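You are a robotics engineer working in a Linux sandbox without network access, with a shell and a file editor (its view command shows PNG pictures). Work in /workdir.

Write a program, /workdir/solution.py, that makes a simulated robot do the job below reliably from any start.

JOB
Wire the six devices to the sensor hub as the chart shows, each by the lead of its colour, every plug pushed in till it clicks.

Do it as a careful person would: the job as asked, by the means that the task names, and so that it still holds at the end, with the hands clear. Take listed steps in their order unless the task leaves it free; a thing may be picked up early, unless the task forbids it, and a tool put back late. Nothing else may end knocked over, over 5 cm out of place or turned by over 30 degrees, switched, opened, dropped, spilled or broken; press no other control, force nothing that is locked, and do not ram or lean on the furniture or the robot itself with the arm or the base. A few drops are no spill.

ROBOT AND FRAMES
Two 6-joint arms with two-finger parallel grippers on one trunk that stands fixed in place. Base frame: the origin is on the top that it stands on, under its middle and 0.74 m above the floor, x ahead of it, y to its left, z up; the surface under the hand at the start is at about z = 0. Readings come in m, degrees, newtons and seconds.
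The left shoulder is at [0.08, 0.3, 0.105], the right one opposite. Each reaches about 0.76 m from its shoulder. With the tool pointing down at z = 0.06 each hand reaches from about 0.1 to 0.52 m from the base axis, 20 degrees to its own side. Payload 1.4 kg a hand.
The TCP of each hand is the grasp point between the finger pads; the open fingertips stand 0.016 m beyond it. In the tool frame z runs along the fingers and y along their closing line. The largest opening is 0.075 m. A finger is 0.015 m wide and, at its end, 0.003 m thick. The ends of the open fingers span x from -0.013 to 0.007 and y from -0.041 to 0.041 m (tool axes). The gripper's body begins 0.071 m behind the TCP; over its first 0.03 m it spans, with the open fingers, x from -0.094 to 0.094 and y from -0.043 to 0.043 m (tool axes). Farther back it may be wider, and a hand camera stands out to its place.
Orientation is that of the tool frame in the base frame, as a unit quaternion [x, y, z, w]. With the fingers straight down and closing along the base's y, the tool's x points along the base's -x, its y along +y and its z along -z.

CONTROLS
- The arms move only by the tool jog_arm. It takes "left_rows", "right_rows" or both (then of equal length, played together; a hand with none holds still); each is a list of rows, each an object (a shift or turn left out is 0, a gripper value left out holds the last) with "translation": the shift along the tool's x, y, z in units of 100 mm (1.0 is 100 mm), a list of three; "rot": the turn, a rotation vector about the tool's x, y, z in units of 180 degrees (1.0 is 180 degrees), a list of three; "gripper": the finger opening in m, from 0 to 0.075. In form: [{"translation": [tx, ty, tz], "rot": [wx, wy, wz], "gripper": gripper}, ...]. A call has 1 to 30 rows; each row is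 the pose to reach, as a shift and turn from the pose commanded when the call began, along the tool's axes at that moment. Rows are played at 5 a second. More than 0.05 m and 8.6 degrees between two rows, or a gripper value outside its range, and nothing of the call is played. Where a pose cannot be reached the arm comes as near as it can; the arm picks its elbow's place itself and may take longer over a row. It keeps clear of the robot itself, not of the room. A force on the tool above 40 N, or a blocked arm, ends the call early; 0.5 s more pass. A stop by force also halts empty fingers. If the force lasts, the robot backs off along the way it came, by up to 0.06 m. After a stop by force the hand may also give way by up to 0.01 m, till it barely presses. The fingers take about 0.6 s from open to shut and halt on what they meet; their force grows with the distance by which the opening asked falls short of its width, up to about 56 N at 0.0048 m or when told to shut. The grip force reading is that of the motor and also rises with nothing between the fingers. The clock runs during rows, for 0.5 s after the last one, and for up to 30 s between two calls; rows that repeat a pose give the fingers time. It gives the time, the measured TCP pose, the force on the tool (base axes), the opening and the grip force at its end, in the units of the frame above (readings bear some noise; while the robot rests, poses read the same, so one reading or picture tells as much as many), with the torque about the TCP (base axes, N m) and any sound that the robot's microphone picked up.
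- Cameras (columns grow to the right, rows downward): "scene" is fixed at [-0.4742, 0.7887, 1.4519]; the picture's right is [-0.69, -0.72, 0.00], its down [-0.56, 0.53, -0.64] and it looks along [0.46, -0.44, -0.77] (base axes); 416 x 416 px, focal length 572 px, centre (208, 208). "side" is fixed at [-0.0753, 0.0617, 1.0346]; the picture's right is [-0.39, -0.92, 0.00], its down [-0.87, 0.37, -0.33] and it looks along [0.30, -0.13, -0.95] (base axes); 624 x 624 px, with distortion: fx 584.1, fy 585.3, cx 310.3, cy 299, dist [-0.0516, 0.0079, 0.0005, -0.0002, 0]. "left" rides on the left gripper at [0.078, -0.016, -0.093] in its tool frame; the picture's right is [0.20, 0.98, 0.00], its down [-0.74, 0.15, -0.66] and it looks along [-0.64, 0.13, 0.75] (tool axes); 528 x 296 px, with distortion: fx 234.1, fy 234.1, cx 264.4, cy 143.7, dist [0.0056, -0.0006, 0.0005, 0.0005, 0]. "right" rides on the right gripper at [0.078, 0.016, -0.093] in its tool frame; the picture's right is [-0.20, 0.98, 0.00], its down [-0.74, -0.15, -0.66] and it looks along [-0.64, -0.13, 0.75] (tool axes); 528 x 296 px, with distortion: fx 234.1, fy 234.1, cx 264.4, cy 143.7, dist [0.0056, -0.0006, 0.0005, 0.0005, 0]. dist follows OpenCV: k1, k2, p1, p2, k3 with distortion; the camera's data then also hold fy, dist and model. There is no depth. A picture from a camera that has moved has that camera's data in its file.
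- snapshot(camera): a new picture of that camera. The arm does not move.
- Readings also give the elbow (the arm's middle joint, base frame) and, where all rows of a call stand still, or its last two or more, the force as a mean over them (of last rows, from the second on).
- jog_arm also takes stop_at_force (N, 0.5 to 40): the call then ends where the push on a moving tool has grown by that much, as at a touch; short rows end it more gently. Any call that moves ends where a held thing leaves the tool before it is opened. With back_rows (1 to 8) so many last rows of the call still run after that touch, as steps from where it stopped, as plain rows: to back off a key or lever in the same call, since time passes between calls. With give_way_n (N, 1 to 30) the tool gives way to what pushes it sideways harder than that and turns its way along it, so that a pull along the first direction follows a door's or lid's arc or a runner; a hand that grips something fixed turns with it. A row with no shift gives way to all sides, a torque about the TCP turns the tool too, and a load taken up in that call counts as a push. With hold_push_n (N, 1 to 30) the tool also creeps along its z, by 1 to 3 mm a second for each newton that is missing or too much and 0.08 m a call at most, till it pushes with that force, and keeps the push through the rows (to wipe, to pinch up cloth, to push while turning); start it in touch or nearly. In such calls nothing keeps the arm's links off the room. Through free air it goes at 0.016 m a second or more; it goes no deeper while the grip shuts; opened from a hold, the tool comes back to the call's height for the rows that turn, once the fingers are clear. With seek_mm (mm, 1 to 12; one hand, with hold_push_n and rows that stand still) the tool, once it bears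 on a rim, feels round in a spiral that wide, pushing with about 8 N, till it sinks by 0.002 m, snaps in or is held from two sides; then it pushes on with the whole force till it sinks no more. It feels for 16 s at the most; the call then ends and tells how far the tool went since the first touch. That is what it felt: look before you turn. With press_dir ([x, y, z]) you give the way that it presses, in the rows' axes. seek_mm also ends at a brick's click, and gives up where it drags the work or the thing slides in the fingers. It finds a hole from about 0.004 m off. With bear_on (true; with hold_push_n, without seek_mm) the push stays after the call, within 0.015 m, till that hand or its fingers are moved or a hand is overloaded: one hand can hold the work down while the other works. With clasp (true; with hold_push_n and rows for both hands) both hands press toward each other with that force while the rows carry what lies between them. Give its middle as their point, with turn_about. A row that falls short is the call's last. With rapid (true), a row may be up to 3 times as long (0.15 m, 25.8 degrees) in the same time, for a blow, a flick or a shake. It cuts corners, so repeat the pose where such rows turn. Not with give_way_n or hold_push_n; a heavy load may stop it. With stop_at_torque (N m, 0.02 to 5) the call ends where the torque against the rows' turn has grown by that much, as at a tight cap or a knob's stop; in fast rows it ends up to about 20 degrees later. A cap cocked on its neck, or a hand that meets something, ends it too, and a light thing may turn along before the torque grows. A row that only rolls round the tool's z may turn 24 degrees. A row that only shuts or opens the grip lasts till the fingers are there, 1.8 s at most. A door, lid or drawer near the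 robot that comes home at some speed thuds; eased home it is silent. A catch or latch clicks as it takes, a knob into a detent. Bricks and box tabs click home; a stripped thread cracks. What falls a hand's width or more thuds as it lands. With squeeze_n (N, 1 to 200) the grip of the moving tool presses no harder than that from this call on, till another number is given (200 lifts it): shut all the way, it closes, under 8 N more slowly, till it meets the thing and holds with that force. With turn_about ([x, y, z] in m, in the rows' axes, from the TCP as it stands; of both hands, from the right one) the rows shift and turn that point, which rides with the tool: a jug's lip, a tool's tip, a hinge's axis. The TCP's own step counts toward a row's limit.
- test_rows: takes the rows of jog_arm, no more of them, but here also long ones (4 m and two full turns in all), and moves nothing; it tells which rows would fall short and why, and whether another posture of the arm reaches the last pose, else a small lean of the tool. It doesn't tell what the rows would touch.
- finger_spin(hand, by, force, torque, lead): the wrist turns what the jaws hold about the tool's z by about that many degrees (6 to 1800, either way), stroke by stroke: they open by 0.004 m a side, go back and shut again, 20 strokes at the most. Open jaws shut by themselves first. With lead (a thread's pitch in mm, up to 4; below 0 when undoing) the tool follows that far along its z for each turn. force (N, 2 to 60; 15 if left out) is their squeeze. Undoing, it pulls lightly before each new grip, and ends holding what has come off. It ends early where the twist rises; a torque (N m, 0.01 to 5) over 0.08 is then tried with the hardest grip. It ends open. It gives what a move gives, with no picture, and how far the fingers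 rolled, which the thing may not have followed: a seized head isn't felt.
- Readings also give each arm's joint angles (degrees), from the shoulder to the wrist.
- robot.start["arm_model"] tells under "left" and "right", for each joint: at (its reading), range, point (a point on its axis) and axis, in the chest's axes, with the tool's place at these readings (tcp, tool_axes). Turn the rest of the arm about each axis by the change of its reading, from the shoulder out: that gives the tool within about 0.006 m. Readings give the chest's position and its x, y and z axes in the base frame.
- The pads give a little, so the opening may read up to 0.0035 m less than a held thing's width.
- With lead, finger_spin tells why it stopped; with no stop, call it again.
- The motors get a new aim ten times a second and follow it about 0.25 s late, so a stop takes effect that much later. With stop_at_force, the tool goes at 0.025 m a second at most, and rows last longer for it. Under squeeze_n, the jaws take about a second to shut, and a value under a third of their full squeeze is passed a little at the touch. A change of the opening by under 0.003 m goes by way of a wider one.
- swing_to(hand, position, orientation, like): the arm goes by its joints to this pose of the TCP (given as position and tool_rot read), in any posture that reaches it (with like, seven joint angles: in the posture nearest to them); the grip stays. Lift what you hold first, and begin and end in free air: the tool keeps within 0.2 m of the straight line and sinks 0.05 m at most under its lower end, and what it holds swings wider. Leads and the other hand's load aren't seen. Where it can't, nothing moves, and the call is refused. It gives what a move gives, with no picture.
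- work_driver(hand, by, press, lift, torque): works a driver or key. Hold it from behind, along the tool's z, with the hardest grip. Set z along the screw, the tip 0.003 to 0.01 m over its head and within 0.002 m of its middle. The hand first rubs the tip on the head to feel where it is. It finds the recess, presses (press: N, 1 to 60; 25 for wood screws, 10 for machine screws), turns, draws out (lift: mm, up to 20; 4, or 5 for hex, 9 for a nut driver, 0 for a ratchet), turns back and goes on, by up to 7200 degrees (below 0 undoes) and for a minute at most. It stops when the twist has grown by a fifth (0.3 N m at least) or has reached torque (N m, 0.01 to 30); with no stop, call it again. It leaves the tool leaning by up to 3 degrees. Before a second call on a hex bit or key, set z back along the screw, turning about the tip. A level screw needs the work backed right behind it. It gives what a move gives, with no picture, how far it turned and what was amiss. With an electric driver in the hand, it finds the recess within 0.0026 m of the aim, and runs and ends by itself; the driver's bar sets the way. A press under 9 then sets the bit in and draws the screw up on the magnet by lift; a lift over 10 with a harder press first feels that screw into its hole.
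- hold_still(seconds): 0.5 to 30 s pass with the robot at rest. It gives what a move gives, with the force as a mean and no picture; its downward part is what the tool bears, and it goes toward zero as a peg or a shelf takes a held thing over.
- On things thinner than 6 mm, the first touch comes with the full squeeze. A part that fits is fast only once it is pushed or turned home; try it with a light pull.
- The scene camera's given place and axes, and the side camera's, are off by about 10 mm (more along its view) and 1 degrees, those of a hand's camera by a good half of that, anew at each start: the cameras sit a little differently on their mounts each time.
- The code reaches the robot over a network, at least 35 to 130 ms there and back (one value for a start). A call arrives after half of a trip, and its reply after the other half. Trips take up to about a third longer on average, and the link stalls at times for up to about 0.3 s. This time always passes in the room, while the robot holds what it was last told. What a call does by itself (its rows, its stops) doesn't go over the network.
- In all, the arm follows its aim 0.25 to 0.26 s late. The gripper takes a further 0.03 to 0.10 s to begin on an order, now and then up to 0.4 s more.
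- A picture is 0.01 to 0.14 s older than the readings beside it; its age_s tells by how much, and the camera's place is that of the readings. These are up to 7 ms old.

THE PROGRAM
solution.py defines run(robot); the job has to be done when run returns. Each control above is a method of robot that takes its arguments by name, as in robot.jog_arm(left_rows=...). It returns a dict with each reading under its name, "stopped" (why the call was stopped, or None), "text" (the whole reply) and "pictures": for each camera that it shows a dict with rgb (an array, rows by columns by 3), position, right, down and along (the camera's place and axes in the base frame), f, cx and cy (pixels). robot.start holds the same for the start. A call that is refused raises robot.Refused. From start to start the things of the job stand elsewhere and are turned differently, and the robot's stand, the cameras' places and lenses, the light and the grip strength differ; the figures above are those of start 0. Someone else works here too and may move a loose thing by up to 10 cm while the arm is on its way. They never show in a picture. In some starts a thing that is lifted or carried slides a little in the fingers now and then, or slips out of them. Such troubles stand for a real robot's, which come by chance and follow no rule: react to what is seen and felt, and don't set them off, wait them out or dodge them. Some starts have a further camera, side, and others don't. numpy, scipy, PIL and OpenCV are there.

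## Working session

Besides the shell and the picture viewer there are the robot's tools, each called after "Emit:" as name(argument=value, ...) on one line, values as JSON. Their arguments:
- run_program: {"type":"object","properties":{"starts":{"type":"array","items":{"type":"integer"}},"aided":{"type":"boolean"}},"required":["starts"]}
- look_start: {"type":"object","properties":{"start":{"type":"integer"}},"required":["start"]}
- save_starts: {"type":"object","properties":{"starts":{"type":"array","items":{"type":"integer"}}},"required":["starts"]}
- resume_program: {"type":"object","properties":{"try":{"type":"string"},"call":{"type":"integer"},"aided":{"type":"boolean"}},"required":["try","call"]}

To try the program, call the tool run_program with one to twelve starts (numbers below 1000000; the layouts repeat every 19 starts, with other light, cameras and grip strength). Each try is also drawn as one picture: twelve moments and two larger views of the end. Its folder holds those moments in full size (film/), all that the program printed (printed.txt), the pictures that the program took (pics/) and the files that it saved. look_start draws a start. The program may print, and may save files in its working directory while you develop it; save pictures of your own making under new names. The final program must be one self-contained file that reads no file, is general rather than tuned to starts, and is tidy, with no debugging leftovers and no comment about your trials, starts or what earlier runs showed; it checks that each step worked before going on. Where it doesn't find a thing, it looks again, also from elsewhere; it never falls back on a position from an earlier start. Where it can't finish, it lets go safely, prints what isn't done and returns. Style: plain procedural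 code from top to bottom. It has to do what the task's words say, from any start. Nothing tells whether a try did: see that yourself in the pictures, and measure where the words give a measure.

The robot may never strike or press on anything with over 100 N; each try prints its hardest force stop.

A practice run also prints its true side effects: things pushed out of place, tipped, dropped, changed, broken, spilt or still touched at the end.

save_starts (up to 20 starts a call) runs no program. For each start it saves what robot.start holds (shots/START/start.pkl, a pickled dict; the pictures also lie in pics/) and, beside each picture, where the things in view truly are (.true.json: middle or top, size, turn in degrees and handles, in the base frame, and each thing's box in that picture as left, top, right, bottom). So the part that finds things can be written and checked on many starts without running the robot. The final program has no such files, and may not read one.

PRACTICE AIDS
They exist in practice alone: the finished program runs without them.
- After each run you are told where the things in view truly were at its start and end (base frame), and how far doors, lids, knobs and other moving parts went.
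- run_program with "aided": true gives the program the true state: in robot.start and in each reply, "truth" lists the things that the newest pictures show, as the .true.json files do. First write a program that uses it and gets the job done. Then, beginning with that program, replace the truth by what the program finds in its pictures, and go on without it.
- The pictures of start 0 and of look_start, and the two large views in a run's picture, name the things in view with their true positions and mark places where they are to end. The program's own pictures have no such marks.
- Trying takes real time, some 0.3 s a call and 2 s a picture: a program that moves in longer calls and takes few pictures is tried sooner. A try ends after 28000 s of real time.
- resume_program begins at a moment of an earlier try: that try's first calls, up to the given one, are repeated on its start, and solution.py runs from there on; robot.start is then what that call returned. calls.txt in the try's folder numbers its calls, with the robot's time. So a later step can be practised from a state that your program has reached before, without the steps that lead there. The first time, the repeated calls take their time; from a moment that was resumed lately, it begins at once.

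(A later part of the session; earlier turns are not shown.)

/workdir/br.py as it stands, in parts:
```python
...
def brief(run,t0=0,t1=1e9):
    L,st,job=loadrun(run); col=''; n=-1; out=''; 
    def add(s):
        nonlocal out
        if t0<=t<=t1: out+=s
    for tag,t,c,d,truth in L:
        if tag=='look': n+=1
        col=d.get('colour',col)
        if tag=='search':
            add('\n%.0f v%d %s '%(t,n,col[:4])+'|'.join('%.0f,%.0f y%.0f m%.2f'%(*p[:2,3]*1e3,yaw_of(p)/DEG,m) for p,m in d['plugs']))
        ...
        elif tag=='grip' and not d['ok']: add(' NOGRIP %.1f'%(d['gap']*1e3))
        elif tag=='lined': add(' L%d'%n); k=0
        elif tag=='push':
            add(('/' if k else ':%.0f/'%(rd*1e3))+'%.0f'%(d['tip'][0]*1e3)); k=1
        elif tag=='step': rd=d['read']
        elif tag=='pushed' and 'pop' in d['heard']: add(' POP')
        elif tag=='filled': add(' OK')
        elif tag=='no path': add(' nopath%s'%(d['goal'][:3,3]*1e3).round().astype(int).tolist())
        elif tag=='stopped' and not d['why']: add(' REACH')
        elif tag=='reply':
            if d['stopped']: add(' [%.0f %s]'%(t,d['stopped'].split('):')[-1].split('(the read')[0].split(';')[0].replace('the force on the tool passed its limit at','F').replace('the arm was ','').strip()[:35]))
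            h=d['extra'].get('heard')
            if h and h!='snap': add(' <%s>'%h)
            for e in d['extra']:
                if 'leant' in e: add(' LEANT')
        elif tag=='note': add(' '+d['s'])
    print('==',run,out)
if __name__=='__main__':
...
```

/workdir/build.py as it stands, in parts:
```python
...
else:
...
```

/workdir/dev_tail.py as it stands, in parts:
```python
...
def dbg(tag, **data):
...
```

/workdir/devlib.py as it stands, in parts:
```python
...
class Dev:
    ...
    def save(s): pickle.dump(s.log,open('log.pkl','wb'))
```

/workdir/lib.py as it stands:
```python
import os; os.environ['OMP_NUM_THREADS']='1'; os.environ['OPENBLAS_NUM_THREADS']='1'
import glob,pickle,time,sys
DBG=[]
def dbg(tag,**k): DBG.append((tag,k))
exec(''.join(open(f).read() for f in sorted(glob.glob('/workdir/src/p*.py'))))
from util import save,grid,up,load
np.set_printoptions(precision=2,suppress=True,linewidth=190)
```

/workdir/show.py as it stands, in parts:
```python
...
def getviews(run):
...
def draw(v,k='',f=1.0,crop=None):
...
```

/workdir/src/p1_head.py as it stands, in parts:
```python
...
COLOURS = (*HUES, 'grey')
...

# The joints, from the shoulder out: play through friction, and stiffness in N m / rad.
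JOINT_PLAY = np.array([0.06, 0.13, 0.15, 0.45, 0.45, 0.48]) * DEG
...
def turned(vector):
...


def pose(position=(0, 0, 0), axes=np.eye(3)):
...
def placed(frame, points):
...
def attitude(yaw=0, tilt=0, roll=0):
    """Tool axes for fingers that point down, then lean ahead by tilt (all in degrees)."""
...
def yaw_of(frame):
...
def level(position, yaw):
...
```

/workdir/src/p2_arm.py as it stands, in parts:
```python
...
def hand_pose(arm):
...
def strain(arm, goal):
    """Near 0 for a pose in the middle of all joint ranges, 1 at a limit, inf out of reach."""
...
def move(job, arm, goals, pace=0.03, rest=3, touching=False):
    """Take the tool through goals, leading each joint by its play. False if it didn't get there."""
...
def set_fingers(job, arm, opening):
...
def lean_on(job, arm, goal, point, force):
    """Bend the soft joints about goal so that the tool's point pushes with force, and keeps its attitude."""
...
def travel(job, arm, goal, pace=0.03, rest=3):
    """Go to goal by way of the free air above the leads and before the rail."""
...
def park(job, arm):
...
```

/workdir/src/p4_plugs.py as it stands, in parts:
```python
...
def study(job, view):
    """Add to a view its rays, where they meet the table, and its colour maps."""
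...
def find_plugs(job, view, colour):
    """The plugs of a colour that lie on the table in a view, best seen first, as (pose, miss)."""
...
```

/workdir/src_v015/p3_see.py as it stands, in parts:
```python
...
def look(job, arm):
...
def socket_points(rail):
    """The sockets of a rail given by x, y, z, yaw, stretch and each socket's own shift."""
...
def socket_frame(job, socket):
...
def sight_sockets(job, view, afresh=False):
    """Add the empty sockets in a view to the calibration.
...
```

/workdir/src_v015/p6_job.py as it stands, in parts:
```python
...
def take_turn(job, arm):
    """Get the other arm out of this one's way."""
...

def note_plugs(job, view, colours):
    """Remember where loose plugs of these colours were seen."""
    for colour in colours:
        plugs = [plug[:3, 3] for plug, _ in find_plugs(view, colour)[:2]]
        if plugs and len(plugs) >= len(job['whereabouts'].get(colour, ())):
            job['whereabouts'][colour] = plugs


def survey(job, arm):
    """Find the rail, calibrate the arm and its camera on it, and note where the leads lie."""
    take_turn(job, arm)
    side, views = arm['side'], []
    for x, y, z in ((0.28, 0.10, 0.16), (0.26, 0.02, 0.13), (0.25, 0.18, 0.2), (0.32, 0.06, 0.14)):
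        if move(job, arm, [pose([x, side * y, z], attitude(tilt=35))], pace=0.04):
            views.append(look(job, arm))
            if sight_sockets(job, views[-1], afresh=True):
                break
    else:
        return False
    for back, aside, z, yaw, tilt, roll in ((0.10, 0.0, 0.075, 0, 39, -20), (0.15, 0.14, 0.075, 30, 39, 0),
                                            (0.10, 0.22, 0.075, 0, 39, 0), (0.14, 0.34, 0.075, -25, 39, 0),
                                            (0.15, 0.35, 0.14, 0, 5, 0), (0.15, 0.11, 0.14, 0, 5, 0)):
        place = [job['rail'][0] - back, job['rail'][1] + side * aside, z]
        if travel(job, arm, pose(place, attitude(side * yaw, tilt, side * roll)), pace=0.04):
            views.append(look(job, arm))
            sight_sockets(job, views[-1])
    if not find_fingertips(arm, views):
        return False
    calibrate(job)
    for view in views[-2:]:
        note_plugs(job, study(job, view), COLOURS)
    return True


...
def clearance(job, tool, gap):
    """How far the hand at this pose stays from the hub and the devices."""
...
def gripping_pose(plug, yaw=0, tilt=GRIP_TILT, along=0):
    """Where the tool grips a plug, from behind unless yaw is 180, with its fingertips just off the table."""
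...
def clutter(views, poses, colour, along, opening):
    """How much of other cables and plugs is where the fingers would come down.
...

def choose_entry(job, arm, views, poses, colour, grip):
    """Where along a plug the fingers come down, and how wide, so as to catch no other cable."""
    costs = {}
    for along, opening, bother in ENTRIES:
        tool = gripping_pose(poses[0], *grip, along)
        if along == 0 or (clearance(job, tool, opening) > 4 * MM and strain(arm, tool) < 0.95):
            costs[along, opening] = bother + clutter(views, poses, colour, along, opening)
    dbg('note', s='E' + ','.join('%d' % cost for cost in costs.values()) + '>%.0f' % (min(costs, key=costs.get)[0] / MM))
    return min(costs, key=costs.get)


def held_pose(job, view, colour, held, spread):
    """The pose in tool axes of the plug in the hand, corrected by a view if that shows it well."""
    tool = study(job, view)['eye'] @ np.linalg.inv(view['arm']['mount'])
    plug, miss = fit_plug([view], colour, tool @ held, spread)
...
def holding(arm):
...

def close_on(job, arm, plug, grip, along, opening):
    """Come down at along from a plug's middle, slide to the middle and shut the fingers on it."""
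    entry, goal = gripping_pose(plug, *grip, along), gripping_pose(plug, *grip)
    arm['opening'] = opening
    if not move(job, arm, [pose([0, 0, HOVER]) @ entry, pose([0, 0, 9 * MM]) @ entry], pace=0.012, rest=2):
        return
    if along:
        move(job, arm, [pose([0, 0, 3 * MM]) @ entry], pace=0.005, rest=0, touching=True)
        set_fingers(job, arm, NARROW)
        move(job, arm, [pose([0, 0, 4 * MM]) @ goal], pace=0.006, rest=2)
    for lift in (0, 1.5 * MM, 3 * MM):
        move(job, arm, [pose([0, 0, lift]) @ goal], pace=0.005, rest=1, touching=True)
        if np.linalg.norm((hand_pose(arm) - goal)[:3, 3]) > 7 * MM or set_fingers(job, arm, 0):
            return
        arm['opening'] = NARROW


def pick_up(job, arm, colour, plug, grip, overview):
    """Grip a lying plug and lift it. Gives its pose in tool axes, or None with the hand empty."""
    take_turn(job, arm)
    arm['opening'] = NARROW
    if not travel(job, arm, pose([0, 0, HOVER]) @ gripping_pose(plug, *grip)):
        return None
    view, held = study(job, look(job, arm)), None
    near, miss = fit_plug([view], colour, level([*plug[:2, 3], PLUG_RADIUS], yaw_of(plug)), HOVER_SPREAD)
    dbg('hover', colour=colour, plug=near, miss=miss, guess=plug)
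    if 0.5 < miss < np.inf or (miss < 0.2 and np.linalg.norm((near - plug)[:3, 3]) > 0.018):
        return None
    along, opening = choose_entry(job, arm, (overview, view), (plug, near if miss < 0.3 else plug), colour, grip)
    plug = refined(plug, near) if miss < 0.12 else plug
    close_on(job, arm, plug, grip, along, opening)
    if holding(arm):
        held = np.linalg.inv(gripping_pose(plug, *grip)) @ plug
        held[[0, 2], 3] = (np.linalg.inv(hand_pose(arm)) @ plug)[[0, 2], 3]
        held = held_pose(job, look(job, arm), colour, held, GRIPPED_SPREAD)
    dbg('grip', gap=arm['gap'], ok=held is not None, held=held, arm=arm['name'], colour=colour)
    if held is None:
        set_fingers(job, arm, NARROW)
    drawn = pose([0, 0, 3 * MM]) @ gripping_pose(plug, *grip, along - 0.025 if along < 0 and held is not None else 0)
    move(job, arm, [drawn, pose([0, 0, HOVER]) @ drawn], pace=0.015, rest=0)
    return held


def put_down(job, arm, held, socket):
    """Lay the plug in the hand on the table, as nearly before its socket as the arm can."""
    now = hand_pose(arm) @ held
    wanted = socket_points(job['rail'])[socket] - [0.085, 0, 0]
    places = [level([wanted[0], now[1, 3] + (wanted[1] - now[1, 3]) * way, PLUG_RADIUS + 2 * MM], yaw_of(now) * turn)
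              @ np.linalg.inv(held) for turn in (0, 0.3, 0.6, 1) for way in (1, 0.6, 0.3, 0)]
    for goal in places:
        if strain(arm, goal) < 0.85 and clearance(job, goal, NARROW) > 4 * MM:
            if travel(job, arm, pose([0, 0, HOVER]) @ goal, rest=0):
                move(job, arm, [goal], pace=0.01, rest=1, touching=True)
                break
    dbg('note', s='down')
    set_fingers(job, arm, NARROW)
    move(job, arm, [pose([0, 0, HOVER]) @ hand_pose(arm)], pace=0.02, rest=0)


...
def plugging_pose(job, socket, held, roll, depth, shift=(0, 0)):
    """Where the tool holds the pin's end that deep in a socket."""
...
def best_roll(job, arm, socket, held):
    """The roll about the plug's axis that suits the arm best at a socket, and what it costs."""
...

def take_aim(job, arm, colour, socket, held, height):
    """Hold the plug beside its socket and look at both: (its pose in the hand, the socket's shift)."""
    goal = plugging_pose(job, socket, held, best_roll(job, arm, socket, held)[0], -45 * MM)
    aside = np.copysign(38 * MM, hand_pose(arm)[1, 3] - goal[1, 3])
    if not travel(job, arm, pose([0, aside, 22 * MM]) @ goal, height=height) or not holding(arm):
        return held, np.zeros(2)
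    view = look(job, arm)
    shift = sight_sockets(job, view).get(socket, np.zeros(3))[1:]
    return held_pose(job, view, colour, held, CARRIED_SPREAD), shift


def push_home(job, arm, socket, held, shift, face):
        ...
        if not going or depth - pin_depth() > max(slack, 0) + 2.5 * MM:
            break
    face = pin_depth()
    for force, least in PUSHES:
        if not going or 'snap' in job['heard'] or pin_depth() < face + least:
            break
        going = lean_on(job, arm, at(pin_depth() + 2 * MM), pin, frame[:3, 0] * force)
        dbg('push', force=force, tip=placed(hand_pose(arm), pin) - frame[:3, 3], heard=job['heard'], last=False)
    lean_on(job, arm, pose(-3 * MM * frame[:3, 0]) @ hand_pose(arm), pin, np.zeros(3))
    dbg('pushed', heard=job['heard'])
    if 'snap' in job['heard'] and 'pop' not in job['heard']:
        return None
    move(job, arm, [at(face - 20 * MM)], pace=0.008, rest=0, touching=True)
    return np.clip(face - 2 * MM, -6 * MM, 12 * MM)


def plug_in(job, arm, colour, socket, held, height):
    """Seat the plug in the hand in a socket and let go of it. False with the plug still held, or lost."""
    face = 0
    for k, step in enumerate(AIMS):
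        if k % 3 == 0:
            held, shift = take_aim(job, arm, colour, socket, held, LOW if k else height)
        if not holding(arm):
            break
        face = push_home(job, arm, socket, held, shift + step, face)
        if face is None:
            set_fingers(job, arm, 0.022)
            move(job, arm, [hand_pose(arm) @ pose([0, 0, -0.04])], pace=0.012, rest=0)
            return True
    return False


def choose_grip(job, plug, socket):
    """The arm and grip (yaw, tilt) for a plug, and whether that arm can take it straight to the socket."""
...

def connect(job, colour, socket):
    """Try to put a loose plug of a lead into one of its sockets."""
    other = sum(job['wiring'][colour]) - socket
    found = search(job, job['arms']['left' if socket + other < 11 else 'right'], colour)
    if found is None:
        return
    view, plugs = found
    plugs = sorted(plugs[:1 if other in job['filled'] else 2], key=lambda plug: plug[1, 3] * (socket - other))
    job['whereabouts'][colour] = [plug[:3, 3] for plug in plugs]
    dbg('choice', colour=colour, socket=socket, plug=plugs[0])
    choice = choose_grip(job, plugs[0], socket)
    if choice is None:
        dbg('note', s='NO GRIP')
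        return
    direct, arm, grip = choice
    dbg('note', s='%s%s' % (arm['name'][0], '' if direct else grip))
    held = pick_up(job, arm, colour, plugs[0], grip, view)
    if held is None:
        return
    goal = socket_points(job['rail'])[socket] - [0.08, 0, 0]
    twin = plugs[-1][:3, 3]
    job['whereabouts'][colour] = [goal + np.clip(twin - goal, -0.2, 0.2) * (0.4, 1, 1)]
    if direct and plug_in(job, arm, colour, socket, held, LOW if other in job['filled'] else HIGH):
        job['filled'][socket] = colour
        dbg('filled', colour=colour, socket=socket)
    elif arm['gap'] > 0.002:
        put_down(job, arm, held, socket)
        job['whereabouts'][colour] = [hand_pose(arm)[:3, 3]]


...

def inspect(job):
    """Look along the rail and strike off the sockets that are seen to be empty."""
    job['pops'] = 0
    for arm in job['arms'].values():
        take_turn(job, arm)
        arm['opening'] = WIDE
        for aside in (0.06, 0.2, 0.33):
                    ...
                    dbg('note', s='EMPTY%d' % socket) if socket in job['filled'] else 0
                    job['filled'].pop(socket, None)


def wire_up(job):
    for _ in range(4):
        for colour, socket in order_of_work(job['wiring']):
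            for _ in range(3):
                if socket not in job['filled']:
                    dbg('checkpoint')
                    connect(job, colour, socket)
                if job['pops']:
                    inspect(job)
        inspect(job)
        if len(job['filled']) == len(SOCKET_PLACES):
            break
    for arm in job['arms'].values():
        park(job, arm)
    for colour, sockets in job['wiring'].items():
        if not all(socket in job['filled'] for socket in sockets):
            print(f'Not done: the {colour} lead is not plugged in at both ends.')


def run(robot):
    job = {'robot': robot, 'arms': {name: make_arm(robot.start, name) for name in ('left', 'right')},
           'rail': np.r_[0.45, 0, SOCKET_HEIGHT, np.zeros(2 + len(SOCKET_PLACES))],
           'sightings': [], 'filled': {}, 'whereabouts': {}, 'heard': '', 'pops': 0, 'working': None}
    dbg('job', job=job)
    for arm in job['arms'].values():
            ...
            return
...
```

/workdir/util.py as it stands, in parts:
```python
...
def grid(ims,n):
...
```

```bash
cd /workdir; python3 - <<'EOF'
s=open('src/p6_job.py').read()
def cut(s,name,new):
    i=s.index('def %s('%name); j=s.find('\n\n\n',i)
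    return s[:i]+new.strip('\n')+(s[j:] if j>0 else '\n')
def sub(s,a,b):
    assert s.count(a)==1,(a,s.count(a)); return s.replace(a,b)
s=cut(s,'note_plugs','''
def note_plugs(job, view, wanted=None):
    """Update where the loose plugs lie by a view from above. Gives those of the wanted colour."""
    result = []
    for colour, known in job['loose'].items():
        fits = find_plugs(job, view, colour)[:len(known)] if known else []
        seen = [plug for plug, miss in fits if miss < 0.2 or (colour == wanted and plug is fits[0][0])]
        dbg('search', colour=colour, plugs=fits) if colour == wanted else 0
        if seen:
            gaps = np.array([[(plug - other)[:3, 3] for other in known] for plug in seen])
            for i, k in zip(*linear_sum_assignment((gaps ** 2).sum(2))):
                known[k] = seen[i]
        if colour == wanted:
            result = seen
    return result
''')
s=sub(s,"note_plugs(job, study(job, view), COLOURS)","note_plugs(job, study(job, view))")
s=cut(s,'search','''
def search(job, colour, start):
    """Look down on a lead, first about start: (view, its loose plugs), or None."""
    face = job['rail'][0]
    sweep = [np.array([face - back, y]) for back in (0.07, 0.19) for y in np.arange(-0.4, 0.41, 0.16)]
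    for x, y in [start] + sorted(sweep, key=lambda spot: np.linalg.norm(spot - start)):
        goal = pose([min(x - 0.02, face - 0.07), y, 0.135], attitude(tilt=5))
        costs = {name: strain(arm, goal) + 0.3 * (name != job['working']) for name, arm in job['arms'].items()}
        arm = job['arms'][min(costs, key=costs.get)]
        take_turn(job, arm)
        arm['opening'] = WIDE
        if travel(job, arm, goal, pace=0.04):
            view = look(job, arm)
            sight_sockets(job, view)
            plugs = note_plugs(job, study(job, view), colour)
            if plugs:
                return view, plugs
    return None
''')
s=cut(s,'choose_entry','''
def choose_entry(job, arm, views, poses, colour, grip):
    """Where along a plug the fingers come down, and how wide, so as to catch no other cable."""
    costs = {}
    for along, opening, bother in ENTRIES:
        tool = gripping_pose(poses[0], *grip, along)
        if along == 0 or (clearance(job, tool, opening) > 4 * MM and strain(arm, tool) < 0.95):
            costs[along, opening] = (bother + clutter(views, poses, colour, along, opening)
                                     + 45 * job['tried'][colour].count(along))
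    entry = min(costs, key=costs.get)
    dbg('note', s='E' + ','.join('%d' % cost for cost in costs.values()) + '>%.0f' % (entry[0] / MM))
    job['tried'][colour].append(entry[0])
    return entry
''')
s=cut(s,'close_on','''
def close_on(job, arm, plug, grip, along, opening):
    """Come down at along from a plug's middle, slide back to the middle if ahead of it, and shut the fingers."""
    entry, goal = gripping_pose(plug, *grip, along), gripping_pose(plug, *grip, min(along, 0))
    arm['opening'] = opening
    if not move(job, arm, [pose([0, 0, HOVER]) @ entry, pose([0, 0, 9 * MM]) @ entry], pace=0.012, rest=2):
        return
    if along > 0:
        move(job, arm, [pose([0, 0, 2 * MM]) @ entry], pace=0.005, rest=0, touching=True)
        set_fingers(job, arm, NARROW)
        move(job, arm, [pose([0, 0, 3 * MM]) @ goal], pace=0.006, rest=2)
    opening = arm['opening']
    for lift in (0, 1.5 * MM, 3 * MM):
        move(job, arm, [pose([0, 0, lift]) @ goal], pace=0.005, rest=1, touching=True)
        if np.linalg.norm((hand_pose(arm) - goal)[:3, 3]) > 7 * MM or set_fingers(job, arm, 0):
            return
        arm['opening'] = opening


def drag_out(job, arm, plug):
    """Draw a plug that is held by its tail backward out of the clutter."""
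    tool, ways = pose([0, 0, 4 * MM]) @ hand_pose(arm), []
    for heading in yaw_of(plug) * np.array([1, 0.5, 0]):
        for length in (0.055, 0.03):
            step = -length * turned([0, 0, (heading + yaw_of(plug)) / 2])[:, 0]
            goal = pose(tool[:3, 3] + step, turned([0, 0, heading - yaw_of(plug)]) @ tool[:3, :3])
            if clearance(job, goal, NARROW) > 4 * MM:
                ways.append((strain(arm, goal) - 10 * length + 0.3 * abs(heading), goal))
    if ways:
        dbg('note', s='drag')
        move(job, arm, [tool, min(ways, key=lambda way: way[0])[1]], pace=0.008, rest=1, touching=True)
''')
s=sub(s,"""    if holding(arm):
        held = np.linalg.inv(gripping_pose""","""    if holding(arm) and along >= 0:
        held = np.linalg.inv(gripping_pose""")
s=sub(s,"""    if held is None:
        set_fingers(job, arm, NARROW)
    drawn = pose([0, 0, 3 * MM]) @ gripping_pose(plug, *grip, along - 0.025 if along < 0 and held is not None else 0)
    move(job, arm, [drawn, pose([0, 0, HOVER]) @ drawn], pace=0.015, rest=0)
    return held
""","""    if held is None:
        if 0.001 < arm['gap'] < 0.011 and arm['opening'] == 0:
            drag_out(job, arm, plug)
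        set_fingers(job, arm, NARROW)
    move(job, arm, [pose([0, 0, HOVER]) @ hand_pose(arm)], pace=0.015, rest=0)
    return held
""")
s=cut(s,'put_down','''
def put_down(job, arm, held, lane):
    """Lay the plug in the hand on the table, pointing ahead, as nearly at y = lane as the arm can. Gives its pose."""
    now = hand_pose(arm) @ held
    places = [level([job['rail'][0] - back, now[1, 3] + (lane - now[1, 3]) * way, PLUG_RADIUS + 2 * MM], yaw_of(now) * turn)
              for turn in (0, 0.3, 0.6, 1) for way in (1, 0.6, 0.3, 0) for back in (0.11, 0.14)]
    for place in places:
        goal = place @ np.linalg.inv(held)
        if strain(arm, goal) < 0.85 and clearance(job, goal, NARROW) > 4 * MM:
            if travel(job, arm, pose([0, 0, HOVER]) @ goal, rest=0):
                move(job, arm, [goal], pace=0.01, rest=1, touching=True)
                break
    dbg('note', s='down')
    set_fingers(job, arm, NARROW)
    place = hand_pose(arm) @ held
    move(job, arm, [pose([0, 0, HOVER]) @ hand_pose(arm)], pace=0.02, rest=0)
    return place
''')
s=cut(s,'take_aim','''
def carry_over(job, arm, twin, lane):
    """Take the plug in the hand to y = lane so high that its cable, fast in socket twin, clears the table."""
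    start, anchor = hand_pose(arm)[:3, 3], socket_points(job['rail'])[twin] + [-0.02, 0, 0.01]
    goals = [pose(start + [0, 0, 0.05], hand_pose(arm)[:3, :3])]
    for y, rise in ((start[1], 72), ((start[1] + lane) / 2, 80), (lane, 72), (lane, 45), (lane, 20)):
        reach = np.sqrt(max(TETHER ** 2 - (y - anchor[1]) ** 2, 0.12 ** 2))
        place = [anchor[0] - min(reach * np.cos(rise * DEG), 0.18), y, anchor[2] + reach * np.sin(rise * DEG)]
        if strain(arm, pose(place, attitude(tilt=GRIP_TILT))) < 0.7:
            goals.append(pose(place, attitude(tilt=GRIP_TILT)))
    dbg('note', s='arch%d' % len(goals))
    move(job, arm, goals, rest=0)


def take_aim(job, arm, colour, socket, held):
    """Hold the plug beside its socket and look at both: (its pose in the hand, the socket's shift)."""
    goal = plugging_pose(job, socket, held, best_roll(job, arm, socket, held)[0], 0)
    side = np.sign(hand_pose(arm)[1, 3] - goal[1, 3])
    stands = [pose([-back, aside * 38 * MM, 22 * MM]) @ goal for aside in (side, -side) for back in (0.045, 0.03)]
    stand = min(stands, key=lambda stand: max(strain(arm, stand), 0.9))
    if not travel(job, arm, stand) or not holding(arm):
        return held, np.zeros(2)
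    view = look(job, arm)
    shift = sight_sockets(job, view).get(socket, np.zeros(3))[1:]
    return held_pose(job, view, colour, held, CARRIED_SPREAD), shift
''')
s=sub(s,"""    lean_on(job, arm, pose(-3 * MM""","""    set_fingers(job, arm, 0)
    lean_on(job, arm, pose(-3 * MM""")
s=sub(s,"def plug_in(job, arm, colour, socket, held, height):","def plug_in(job, arm, colour, socket, held):")
s=sub(s,"take_aim(job, arm, colour, socket, held, LOW if k else height)","take_aim(job, arm, colour, socket, held)")
i=s.index('def connect('); j=s.index('def inspect(')
s=s[:i]+'''def fetch(job, colour, place, socket):
    """Pick up the plug of a colour that lies nearest to place: (arm, its pose in the hand, can reach socket), or None."""
    found = search(job, colour, place[:2, 3])
    if found is None:
        return None
    view, plugs = found
    plug = min(plugs, key=lambda plug: np.linalg.norm((plug - place)[:3, 3]))
    dbg('choice', colour=colour, socket=socket, plug=plug)
    choice = choose_grip(job, plug, socket)
    if choice is None:
        dbg('note', s='NO GRIP')
        return None
    direct, arm, grip = choice
    dbg('note', s='%s%s' % (arm['name'][0], '' if direct else grip))
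    held = pick_up(job, arm, colour, plug, grip, view)
    if held is None:
        return None
    job['loose'][colour] = [other for other in job['loose'][colour] if other is not plug]
    return arm, held, direct


def connect(job, colour, place, socket):
    """Try to put the loose plug at place into a socket. True if it clicked."""
    fetched = fetch(job, colour, place, socket)
    if fetched is None:
        return False
    arm, held, direct = fetched
    twin, lane = sum(job['wiring'][colour]) - socket, socket_points(job['rail'])[socket, 1]
    if twin in job['filled'] and any(passes(place, lane, other) for plugs in job['loose'].values() for other in plugs):
        carry_over(job, arm, twin, lane if direct else lane / 2 + place[1, 3] / 2)
    if direct and plug_in(job, arm, colour, socket, held):
        job['filled'][socket], job['tried'][colour] = colour, []
        dbg('filled', colour=colour, socket=socket)
        return True
    job['loose'][colour].append(put_down(job, arm, held, lane) if arm['gap'] > 0.002 else hand_pose(arm) @ held)
    return False


def shift_aside(job, colour, place, socket, lane):
    """Lay the loose plug at place out of the way, at y = lane."""
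    dbg('note', s='\\n  PARK')
    fetched = fetch(job, colour, place, socket)
    if fetched is not None:
        job['loose'][colour].append(put_down(job, *fetched[:2], lane))
        job['tried'][colour] = []


# ---------------------------------------------------------------- the order of work

def passes(plug, lane, other):
    """Whether a plug that is taken to y = lane draws its cable across another."""
    return min(plug[1, 3], lane) < other[1, 3] < max(plug[1, 3], lane)


def cable_course(job, plug, socket, twin):
    """Points (x, y) of a cable once this plug is in a socket, with the other end in socket twin or loose."""
    end, share = socket_points(job['rail'])[socket, :2], np.linspace(0, 1, 40)
    if twin is None:
        return end + np.c_[-0.02 - 0.22 * share, (plug[1, 3] - end[1]) * 0.8 * share ** 2]
    span = socket_points(job['rail'])[twin, 1] - end[1]
    depth = 0.03 + 0.43 * np.sqrt(max(0.38 ** 2 - span ** 2, 0))
    return end + np.c_[-0.02 - depth * np.sin(share * np.pi) ** 0.6, span * (1 - np.cos(share * np.pi)) / 2]


def covers(course, plug):
    """Near 1 if a cable's course runs over a plug, near 0 if it stays well away."""
    body = placed(plug, [[-0.02, 0, 0], [0, 0, 0], [0.015, 0, 0]])[:, :2]
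    return np.exp(-(np.linalg.norm(course[:, None] - body, axis=2).min() / 0.028) ** 2)


def moves_left(job):
    """Each loose plug with its socket and its cable's course. A lead's shortest move is its first."""
    moves, lanes = [], socket_points(job['rail'])[:, 1]
    for colour, plugs in job['loose'].items():
        plugs, sockets = list(plugs), [socket for socket in job['wiring'][colour] if socket not in job['filled']]
        while plugs:
            k, socket = min(((k, socket) for k in range(len(plugs)) for socket in sockets),
                            key=lambda pair: abs(plugs[pair[0]][1, 3] - lanes[pair[1]]))
            plug, twin = plugs.pop(k), sum(job['wiring'][colour]) - socket
            sockets.remove(socket)
            moves.append({'colour': colour, 'plug': plug, 'socket': socket, 'lane': lanes[socket], 'first': bool(plugs),
                          'course': cable_course(job, plug, socket, None if plugs else twin)})
    return moves


def best_order(moves):
    """The moves in the order that lays or draws the fewest cables over plugs that are still loose."""
    def harm(one, other):
        if one['colour'] == other['colour']:
            return 100 * (other['first'] and not one['first'])
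        drawn = passes(one['plug'], one['lane'], other['plug']) * (1.5 if one['first'] else 0.6)
        return 2 * covers(one['course'], other['plug']) + drawn + 0.01 * abs(one['lane'] - other['lane']) * (one['lane'] < other['lane'])

    harms, best = [[harm(one, other) for other in moves] for one in moves], {0: (0, [])}
    for left in range(1, 1 << len(moves)):
        members = [k for k in range(len(moves)) if left >> k & 1]
        best[left] = min((sum(harms[k][other] for other in members) + best[left ^ 1 << k][0],
                          [k] + best[left ^ 1 << k][1]) for k in members)
    dbg('plan', cost=best[max(best)][0], order=[moves[k]['colour'][:2] + str(moves[k]['socket']) for k in best[max(best)][1]])
    return [moves[k] for k in best[max(best)][1]]


def make_room(job, moves):
    """Shift aside the loose plugs that the first move's cable would come to lie on."""
    for k, later in enumerate(moves[1:], 1):
        if later['colour'] == moves[0]['colour'] or covers(moves[0]['course'], later['plug']) < 0.4:
            continue
        others = [move for move in moves if move is not later]
        costs = {}
        for lane in later['plug'][1, 3] + np.arange(-0.09, 0.091, 0.01):
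            spot = level([job['rail'][0] - 0.11, lane, 0], 0)
            costs[lane] = (sum(covers(move['course'], spot) for move in moves[:k] if move['colour'] != later['colour'])
                           + sum(covers(move['plug'][None, :2, 3], spot) + passes(later['plug'], lane, move['plug']) for move in others)
                           + passes(moves[0]['plug'], moves[0]['lane'], spot) * 0.5 + 2 * abs(lane - later['plug'][1, 3])
                           + (abs(lane) > 0.52))
        if min(costs.values()) < covers(moves[0]['course'], later['plug']):
            shift_aside(job, later['colour'], later['plug'], later['socket'], min(costs, key=costs.get))


# ---------------------------------------------------------------- the job

'''+s[j:]
s=sub(s,"""                    job['filled'].pop(socket, None)
""","""                    if socket in job['filled']:
                        job['loose'][job['filled'].pop(socket)].append(socket_frame(job, socket) @ pose([-0.06, 0, 0]))
""")
s=cut(s,'wire_up','''
def wire_up(job):
    failures = dict.fromkeys(COLOURS, 0)
    while any(job['loose'].values()):
        moves = best_order(moves_left(job))
        step = min(moves, key=lambda move: failures[move['colour']] // 4)
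        if failures[step['colour']] >= 16:
            break
        dbg('checkpoint')
        if step is moves[0] and not job['tried'][step['colour']] and PARKING(job):
            make_room(job, moves)
        failures[step['colour']] += not connect(job, step['colour'], step['plug'], step['socket'])
        if job['pops'] or not any(job['loose'].values()):
            inspect(job)
    for arm in job['arms'].values():
        park(job, arm)
    for colour, plugs in job['loose'].items():
        if plugs:
            print(f'Not done: the {colour} lead is not plugged in at both ends.')
''')
s=sub(s,"""           'sightings': [], 'filled': {}, 'whereabouts': {}, 'heard': '', 'pops': 0, 'working': None}
""","""           'loose': {colour: [level([0.33, y, 0], 0) for y in (0.03, -0.03)] for colour in COLOURS},
           'tried': {colour: [] for colour in COLOURS},
           'sightings': [], 'filled': {}, 'heard': '', 'pops': 0, 'working': None}
""")
open('src/p6_job.py','w').write(s)
EOF
cat >> dev_tail.py <<'EOF'


def PARKING(job):
    return True
EOF
cat > t11.py <<'EOF'
from show import *
for run in ['015_start0','015_start1','015_start2','015_start6','015_start8','014_start13']:
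    V,job=getviews(run); job['filled']={}; job['loose']={c:[level([0.33,y,0],0) for y in (.03,-.03)] for c in COLOURS}
    sv=[v for v in V if v['t']<56 and abs(v['tool'][2,2]+1)<0.02]
    t=time.time()
    for v in sv[:4]: note_plugs(job,study(job,v))
    t1=time.time(); mv=best_order(moves_left(job)); 
    print(run,len(sv),'%.1f %.1f'%(t1-t,time.time()-t1),{c[:2]:[(round((job['rail'][0]-p[0,3])*1e3),round((p[1,3]-job['rail'][1])*1e3)) for p in ps] for c,ps in job['loose'].items()})
    print('   %.2f'%DBG[-1][1]['cost'],' '.join(m['colour'][:2]+str(m['socket'])+''.join('[%s %.1f%s]'%(o['colour'][:2],covers(m['course'],o['plug']),'p'*int(passes(m['plug'],m['lane'],o['plug']))) for o in mv[k+1:] if o['colour']!=m['colour'] and (covers(m['course'],o['plug'])>.2 or passes(m['plug'],m['lane'],o['plug']))) for k,m in enumerate(mv)))
EOF
python3 t11.py
```

```text
015_start0 5 2.4 0.0 {'or': [(77, 364), (66, 300)], 'ye': [(78, 80), (86, 12)], 'gr': [(68, 211), (69, 146)], 'bl': [(105, -207), (140, -262)], 'pu': [(41, -61), (79, -113)]}
   4.33 ye3 gr4 gr0[or 0.1p][or 1.0p] or2 ye1 pu7 or6 bl9 bl5[pu 0.0p] gr10 pu11 gr8
015_start1 3 1.9 0.0 {'or': [(48, 379), (60, 317)], 'ye': [(120, 97), (129, 37)], 'gr': [(154, 249), (125, 232)], 'bl': [(86, 115), (86, 55)], 'pu': [(64, -5), (40, -64)]}
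   14.83 gr0[or 0.1p][or 1.0] pu7 pu11 gr8[ye 0.0p] bl5[ye 1.0p] bl9[ye 0.0p][ye 0.7p] gr10[ye 0.0p][ye 0.0p] ye3 gr4[or 1.0] or2 ye1 or6
015_start2 5 2.5 0.0 {'or': [(96, 374), (95, 309)], 'ye': [(133, 84), (112, 22)], 'gr': [(138, 242), (113, 182)], 'bl': [(95, -158), (123, -218)], 'pu': [(58, -48), (71, -112)]}
   7.48 ye3 gr4 gr0[or 0.8p][or 0.9p] or2 ye1 pu7 or6 bl9 bl5[pu 0.0p] gr10 pu11[gr 0.6p] gr8
015_start6 5 3.2 0.0 {'or': [(83, 408), (87, 343)], 'ye': [(63, 71), (74, 9)], 'gr': [(75, 228), (42, 182)], 'bl': [(90, -179), (116, -239)], 'pu': [(96, -48), (119, -101)]}
   5.74 ye3 gr4 gr0[or 1.0p][or 0.2] or2 ye1 pu7 or6 bl9 bl5[pu 0.1p] gr10 gr8[pu 1.0] pu11
015_start8 5 2.9 0.0 {'or': [(103, 355), (132, 298)], 'ye': [(54, 107), (54, 42)], 'gr': [(152, 133), (136, 6)], 'bl': [(74, -141), (86, -203)], 'pu': [(65, -40), (43, -99)]}
   8.70 or2 ye3[gr 0.7] ye1[gr 1.0p] gr4 pu7 or6[gr 0.9p] gr0 bl9 bl5[pu 0.0p] gr10 pu11[gr 0.6p] gr8
014_start13 4 2.5 0.0 {'or': [(70, 283), (46, 223)], 'ye': [(83, 92), (81, 36)], 'gr': [(83, 130), (99, 64)], 'bl': [(85, -161), (54, -216)], 'pu': [(128, -21), (124, -85)]}
   5.63 or2 ye3[gr 0.5] gr4[ye 0.4] pu7 bl9 gr10 gr8[bl 0.1p] pu11[bl 0.1p] or6[gr 0.0p][ye 0.0p] gr0[ye 0.3] ye1 bl5
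```

```bash
cd /workdir; sed -i 's/return 2 \* covers(one/return 1.3 * covers(one/' src/p6_job.py; cat > t11.py <<'EOF'
from show import *
for run in ['015_start0','015_start1','015_start2','015_start6','015_start8','014_start13']:
    V,job=getviews(run); job['filled']={}; job['loose']={c:[level([0.33,y,0],0) for y in (.03,-.03)] for c in COLOURS}
    sv=[v for v in V[:14] if abs(v['tool'][2,2]+1)<0.02]
    for v in sv[:4]: note_plugs(job,study(job,v))
    mv=best_order(moves_left(job)); N=lambda c:c[0]+c[-1]
    print(run,len(sv),(job['rail'][:2]*1e3).round(),{N(c):[(round((job['rail'][0]-p[0,3])*1e3),round((p[1,3]-job['rail'][1])*1e3)) for p in ps] for c,ps in job['loose'].items()})
    print('   %.2f'%DBG[-1][1]['cost'],' '.join(N(m['colour'])+str(m['socket'])+''.join('[%s %.1f%s]'%(N(o['colour']),covers(m['course'],o['plug']),'p'*int(passes(m['plug'],m['lane'],o['plug']))) for o in mv[k+1:] if o['colour']!=m['colour'] and (covers(m['course'],o['plug'])>.2 or passes(m['plug'],m['lane'],o['plug']))) for k,m in enumerate(mv)))
    if run=='015_start1': save('t',grid([draw(v,k) for k,v in enumerate(sv)],2))
EOF
python3 t11.py
```

```text
015_start0 4 [421.   8.] {'oe': [(77, 364), (66, 300)], 'yw': [(78, 80), (86, 12)], 'gn': [(108, -355), (88, -417)], 'be': [(105, -207), (140, -262)], 'pe': [(41, -61), (79, -113)], 'gy': [(68, 211), (69, 146)]}
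   3.45 yw3 gy4 gy0[oe 0.1p][oe 1.0p] oe2 yw1 pe7 oe6 be9 be5[pe 0.0p] gn10 pe11 gn8
015_start1 2 [416. -85.] {'oe': [(37, 382), (51, 319)], 'yw': [(113, 100), (124, 41)], 'gn': [(86, 115), (86, 55)], 'be': [(86, 115), (86, 55)], 'pe': [(64, -5), (40, -64)], 'gy': [(145, 253), (118, 234)]}
   11.82 gy0[oe 0.1p][oe 1.0] pe7 pe11 gn8[yw 0.0p] be5[yw 0.9p] be9[yw 0.0p][yw 0.6p] gn10[yw 0.0p][yw 0.0p] yw3 gy4[oe 1.0] oe2 yw1 oe6
015_start2 4 [468. -39.] {'oe': [(96, 374), (95, 309)], 'yw': [(133, 84), (112, 22)], 'gn': [(67, -284), (53, -346)], 'be': [(95, -158), (123, -218)], 'pe': [(58, -48), (71, -112)], 'gy': [(138, 242), (113, 182)]}
   5.70 yw3 gy4 gy0[oe 0.8p][oe 0.9p] oe2 yw1 pe7 oe6 be9 be5[pe 0.0p] gn10 pe11[gn 0.6p] gn8
015_start6 4 [465.  13.] {'oe': [(83, 408), (87, 343)], 'yw': [(63, 71), (74, 9)], 'gn': [(57, -288), (59, -352)], 'be': [(90, -179), (116, -239)], 'pe': [(96, -48), (119, -101)], 'gy': [(75, 228), (42, 182)]}
   4.16 yw3 gy4 gy0[oe 1.0p][oe 0.2] oe2 yw1 pe7 oe6 be9 be5[pe 0.1p] gn10 gn8[pe 1.0] pe11
015_start8 4 [466. -36.] {'oe': [(103, 355), (132, 298)], 'yw': [(54, 107), (54, 42)], 'gn': [(135, -273), (152, -336)], 'be': [(74, -141), (86, -203)], 'pe': [(65, -40), (43, -99)], 'gy': [(152, 133), (136, 6)]}
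   6.38 oe2 yw3[gy 0.7] yw1[gy 1.0p] gy4 pe7 oe6[gy 0.9p] gy0 be9 be5[pe 0.0p] gn10 gn8[pe 1.0] pe11
014_start13 4 [471. -84.] {'oe': [(70, 283), (46, 223)], 'yw': [(83, 92), (81, 36)], 'gn': [(98, -321), (91, -386)], 'be': [(85, -161), (54, -216)], 'pe': [(128, -21), (124, -85)], 'gy': [(83, 130), (99, 64)]}
   4.53 oe2 yw3[gy 0.5] gy4[yw 0.4] pe7 be9 gn10 gn8[be 0.1p] pe11[be 0.1p] oe6[gy 0.0p][yw 0.0p] gy0[yw 0.3] yw1 be5
```

View /workdir/v/t.png

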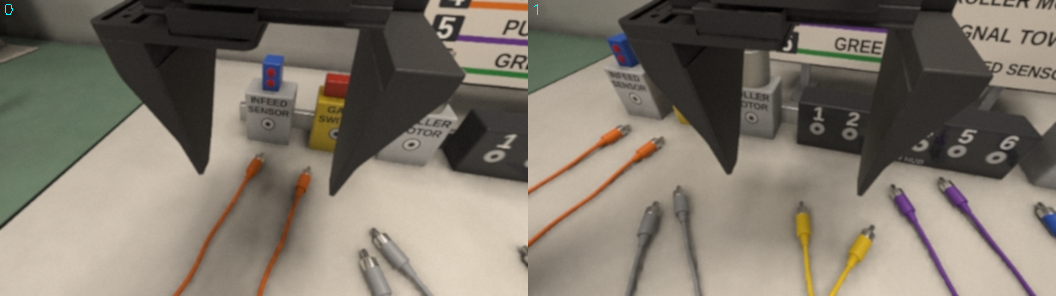

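```bash
cd /workdir; python3 show.py 015_start1 0 34 reply,sockets,extra,look | cut -c1-220
```

```text
2 c1 v-1 move l [280. 340. 180.] off [ 1.7  0.1 -0.9] [0.2 0.2 0.8] rest 0 
3 c2 v-1 move r [ 280. -340.  180.] off [-0.1 -0.9 -1.1] [ 0.   0.4 -0.5] rest 0 
6 c3 v-1 move r [ 280. -100.  160.] off [-1.4  0.8 -0.2] [ 0.2 -0.   0.2] rest 3 
9 c5 v0 move r [310. -62.  75.] off [ 0.7 -1.4 -1.2] [-0.3  0.2 -0.2] rest 3 
12 c7 v1 move r [ 262. -211.   75.] off [0.  0.1 0.4] [0.1 0.1 0.1] rest 3 
15 c9 v2 move r [ 314. -293.   75.] off [-0.4 -1.3 -0. ] [-0.5  0.2  0.4] rest 3 
18 c11 v3 move r [ 275. -416.   75.] off [ 2.1 -1.  -0. ] [-0.1 -0.1 -0.4] rest 3 
22 c13 v4 move r [ 265. -432.  140.] off [-2.3  0.8  0.4] [ 0.3  0.7 -0. ] rest 3 
25 c15 v5 move r [ 266. -194.  140.] off [0.3 0.4 0.5] [-0.1  0.1 -0.1] rest 3 
25 c16 v6 tips right [ 8.2  2.1 -4.3] [ 0.2  1.3 -0.2 -1.4]
29 c17 v6 move r [ 270. -380.  200.] off [-0.4 -1.5  0.4] [-0.1 -0.3 -0.4] rest 0 
31 c18 v6 move l [280. 100. 160.] off [ 0.2 -0.8  0.5] [-0.2  0.3 -0.2] rest 3 
```

```bash
cd /workdir; python3 - <<'EOF'
def sub(f,a,b):
    s=open(f).read(); assert s.count(a)==1,(f,a,s.count(a)); open(f,'w').write(s.replace(a,b))
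f='src/p6_job.py'
sub(f,"""        if seen:
            gaps =""","""        if seen:
            known[:] = [seen[0].copy() if plug is UNSEEN else plug for plug in known]
            gaps =""")
sub(f,"'loose': {colour: [level([0.33, y, 0], 0) for y in (0.03, -0.03)] for colour in COLOURS},","'loose': {colour: [UNSEEN, UNSEEN] for colour in COLOURS},")
sub(f,"""    job['loose'][colour] = [other for other in job['loose'][colour] if other is not plug]
""","""    job['loose'][colour] = [other for other in job['loose'][colour] if other is not plug]
""")
sub('src/p1_head.py',"# The joints, from","# Where a plug is looked for first while it has not been seen.\nUNSEEN = np.eye(4) + np.outer([0.33, 0, 0, 0], [0, 0, 0, 1])\n\n# The joints, from")
sub('br.py',"        elif tag=='note': add(' '+d['s'])","        elif tag=='note': add(' '+d['s'])\n        elif tag=='plan' and not planned: planned=1; add(' plan '+' '.join(d['order']))")
sub('br.py',"n=-1; out=''; ","n=-1; out=''; planned=0")
sub('br.py',"add(' REACH')","add(' GAVE' if d.get('gave_way') else ' REACH')")
sub(f,"moves[k]['colour'][:2] + str","moves[k]['colour'][0] + str")
EOF
python3 build.py 800
```

```text
1283 lines
```

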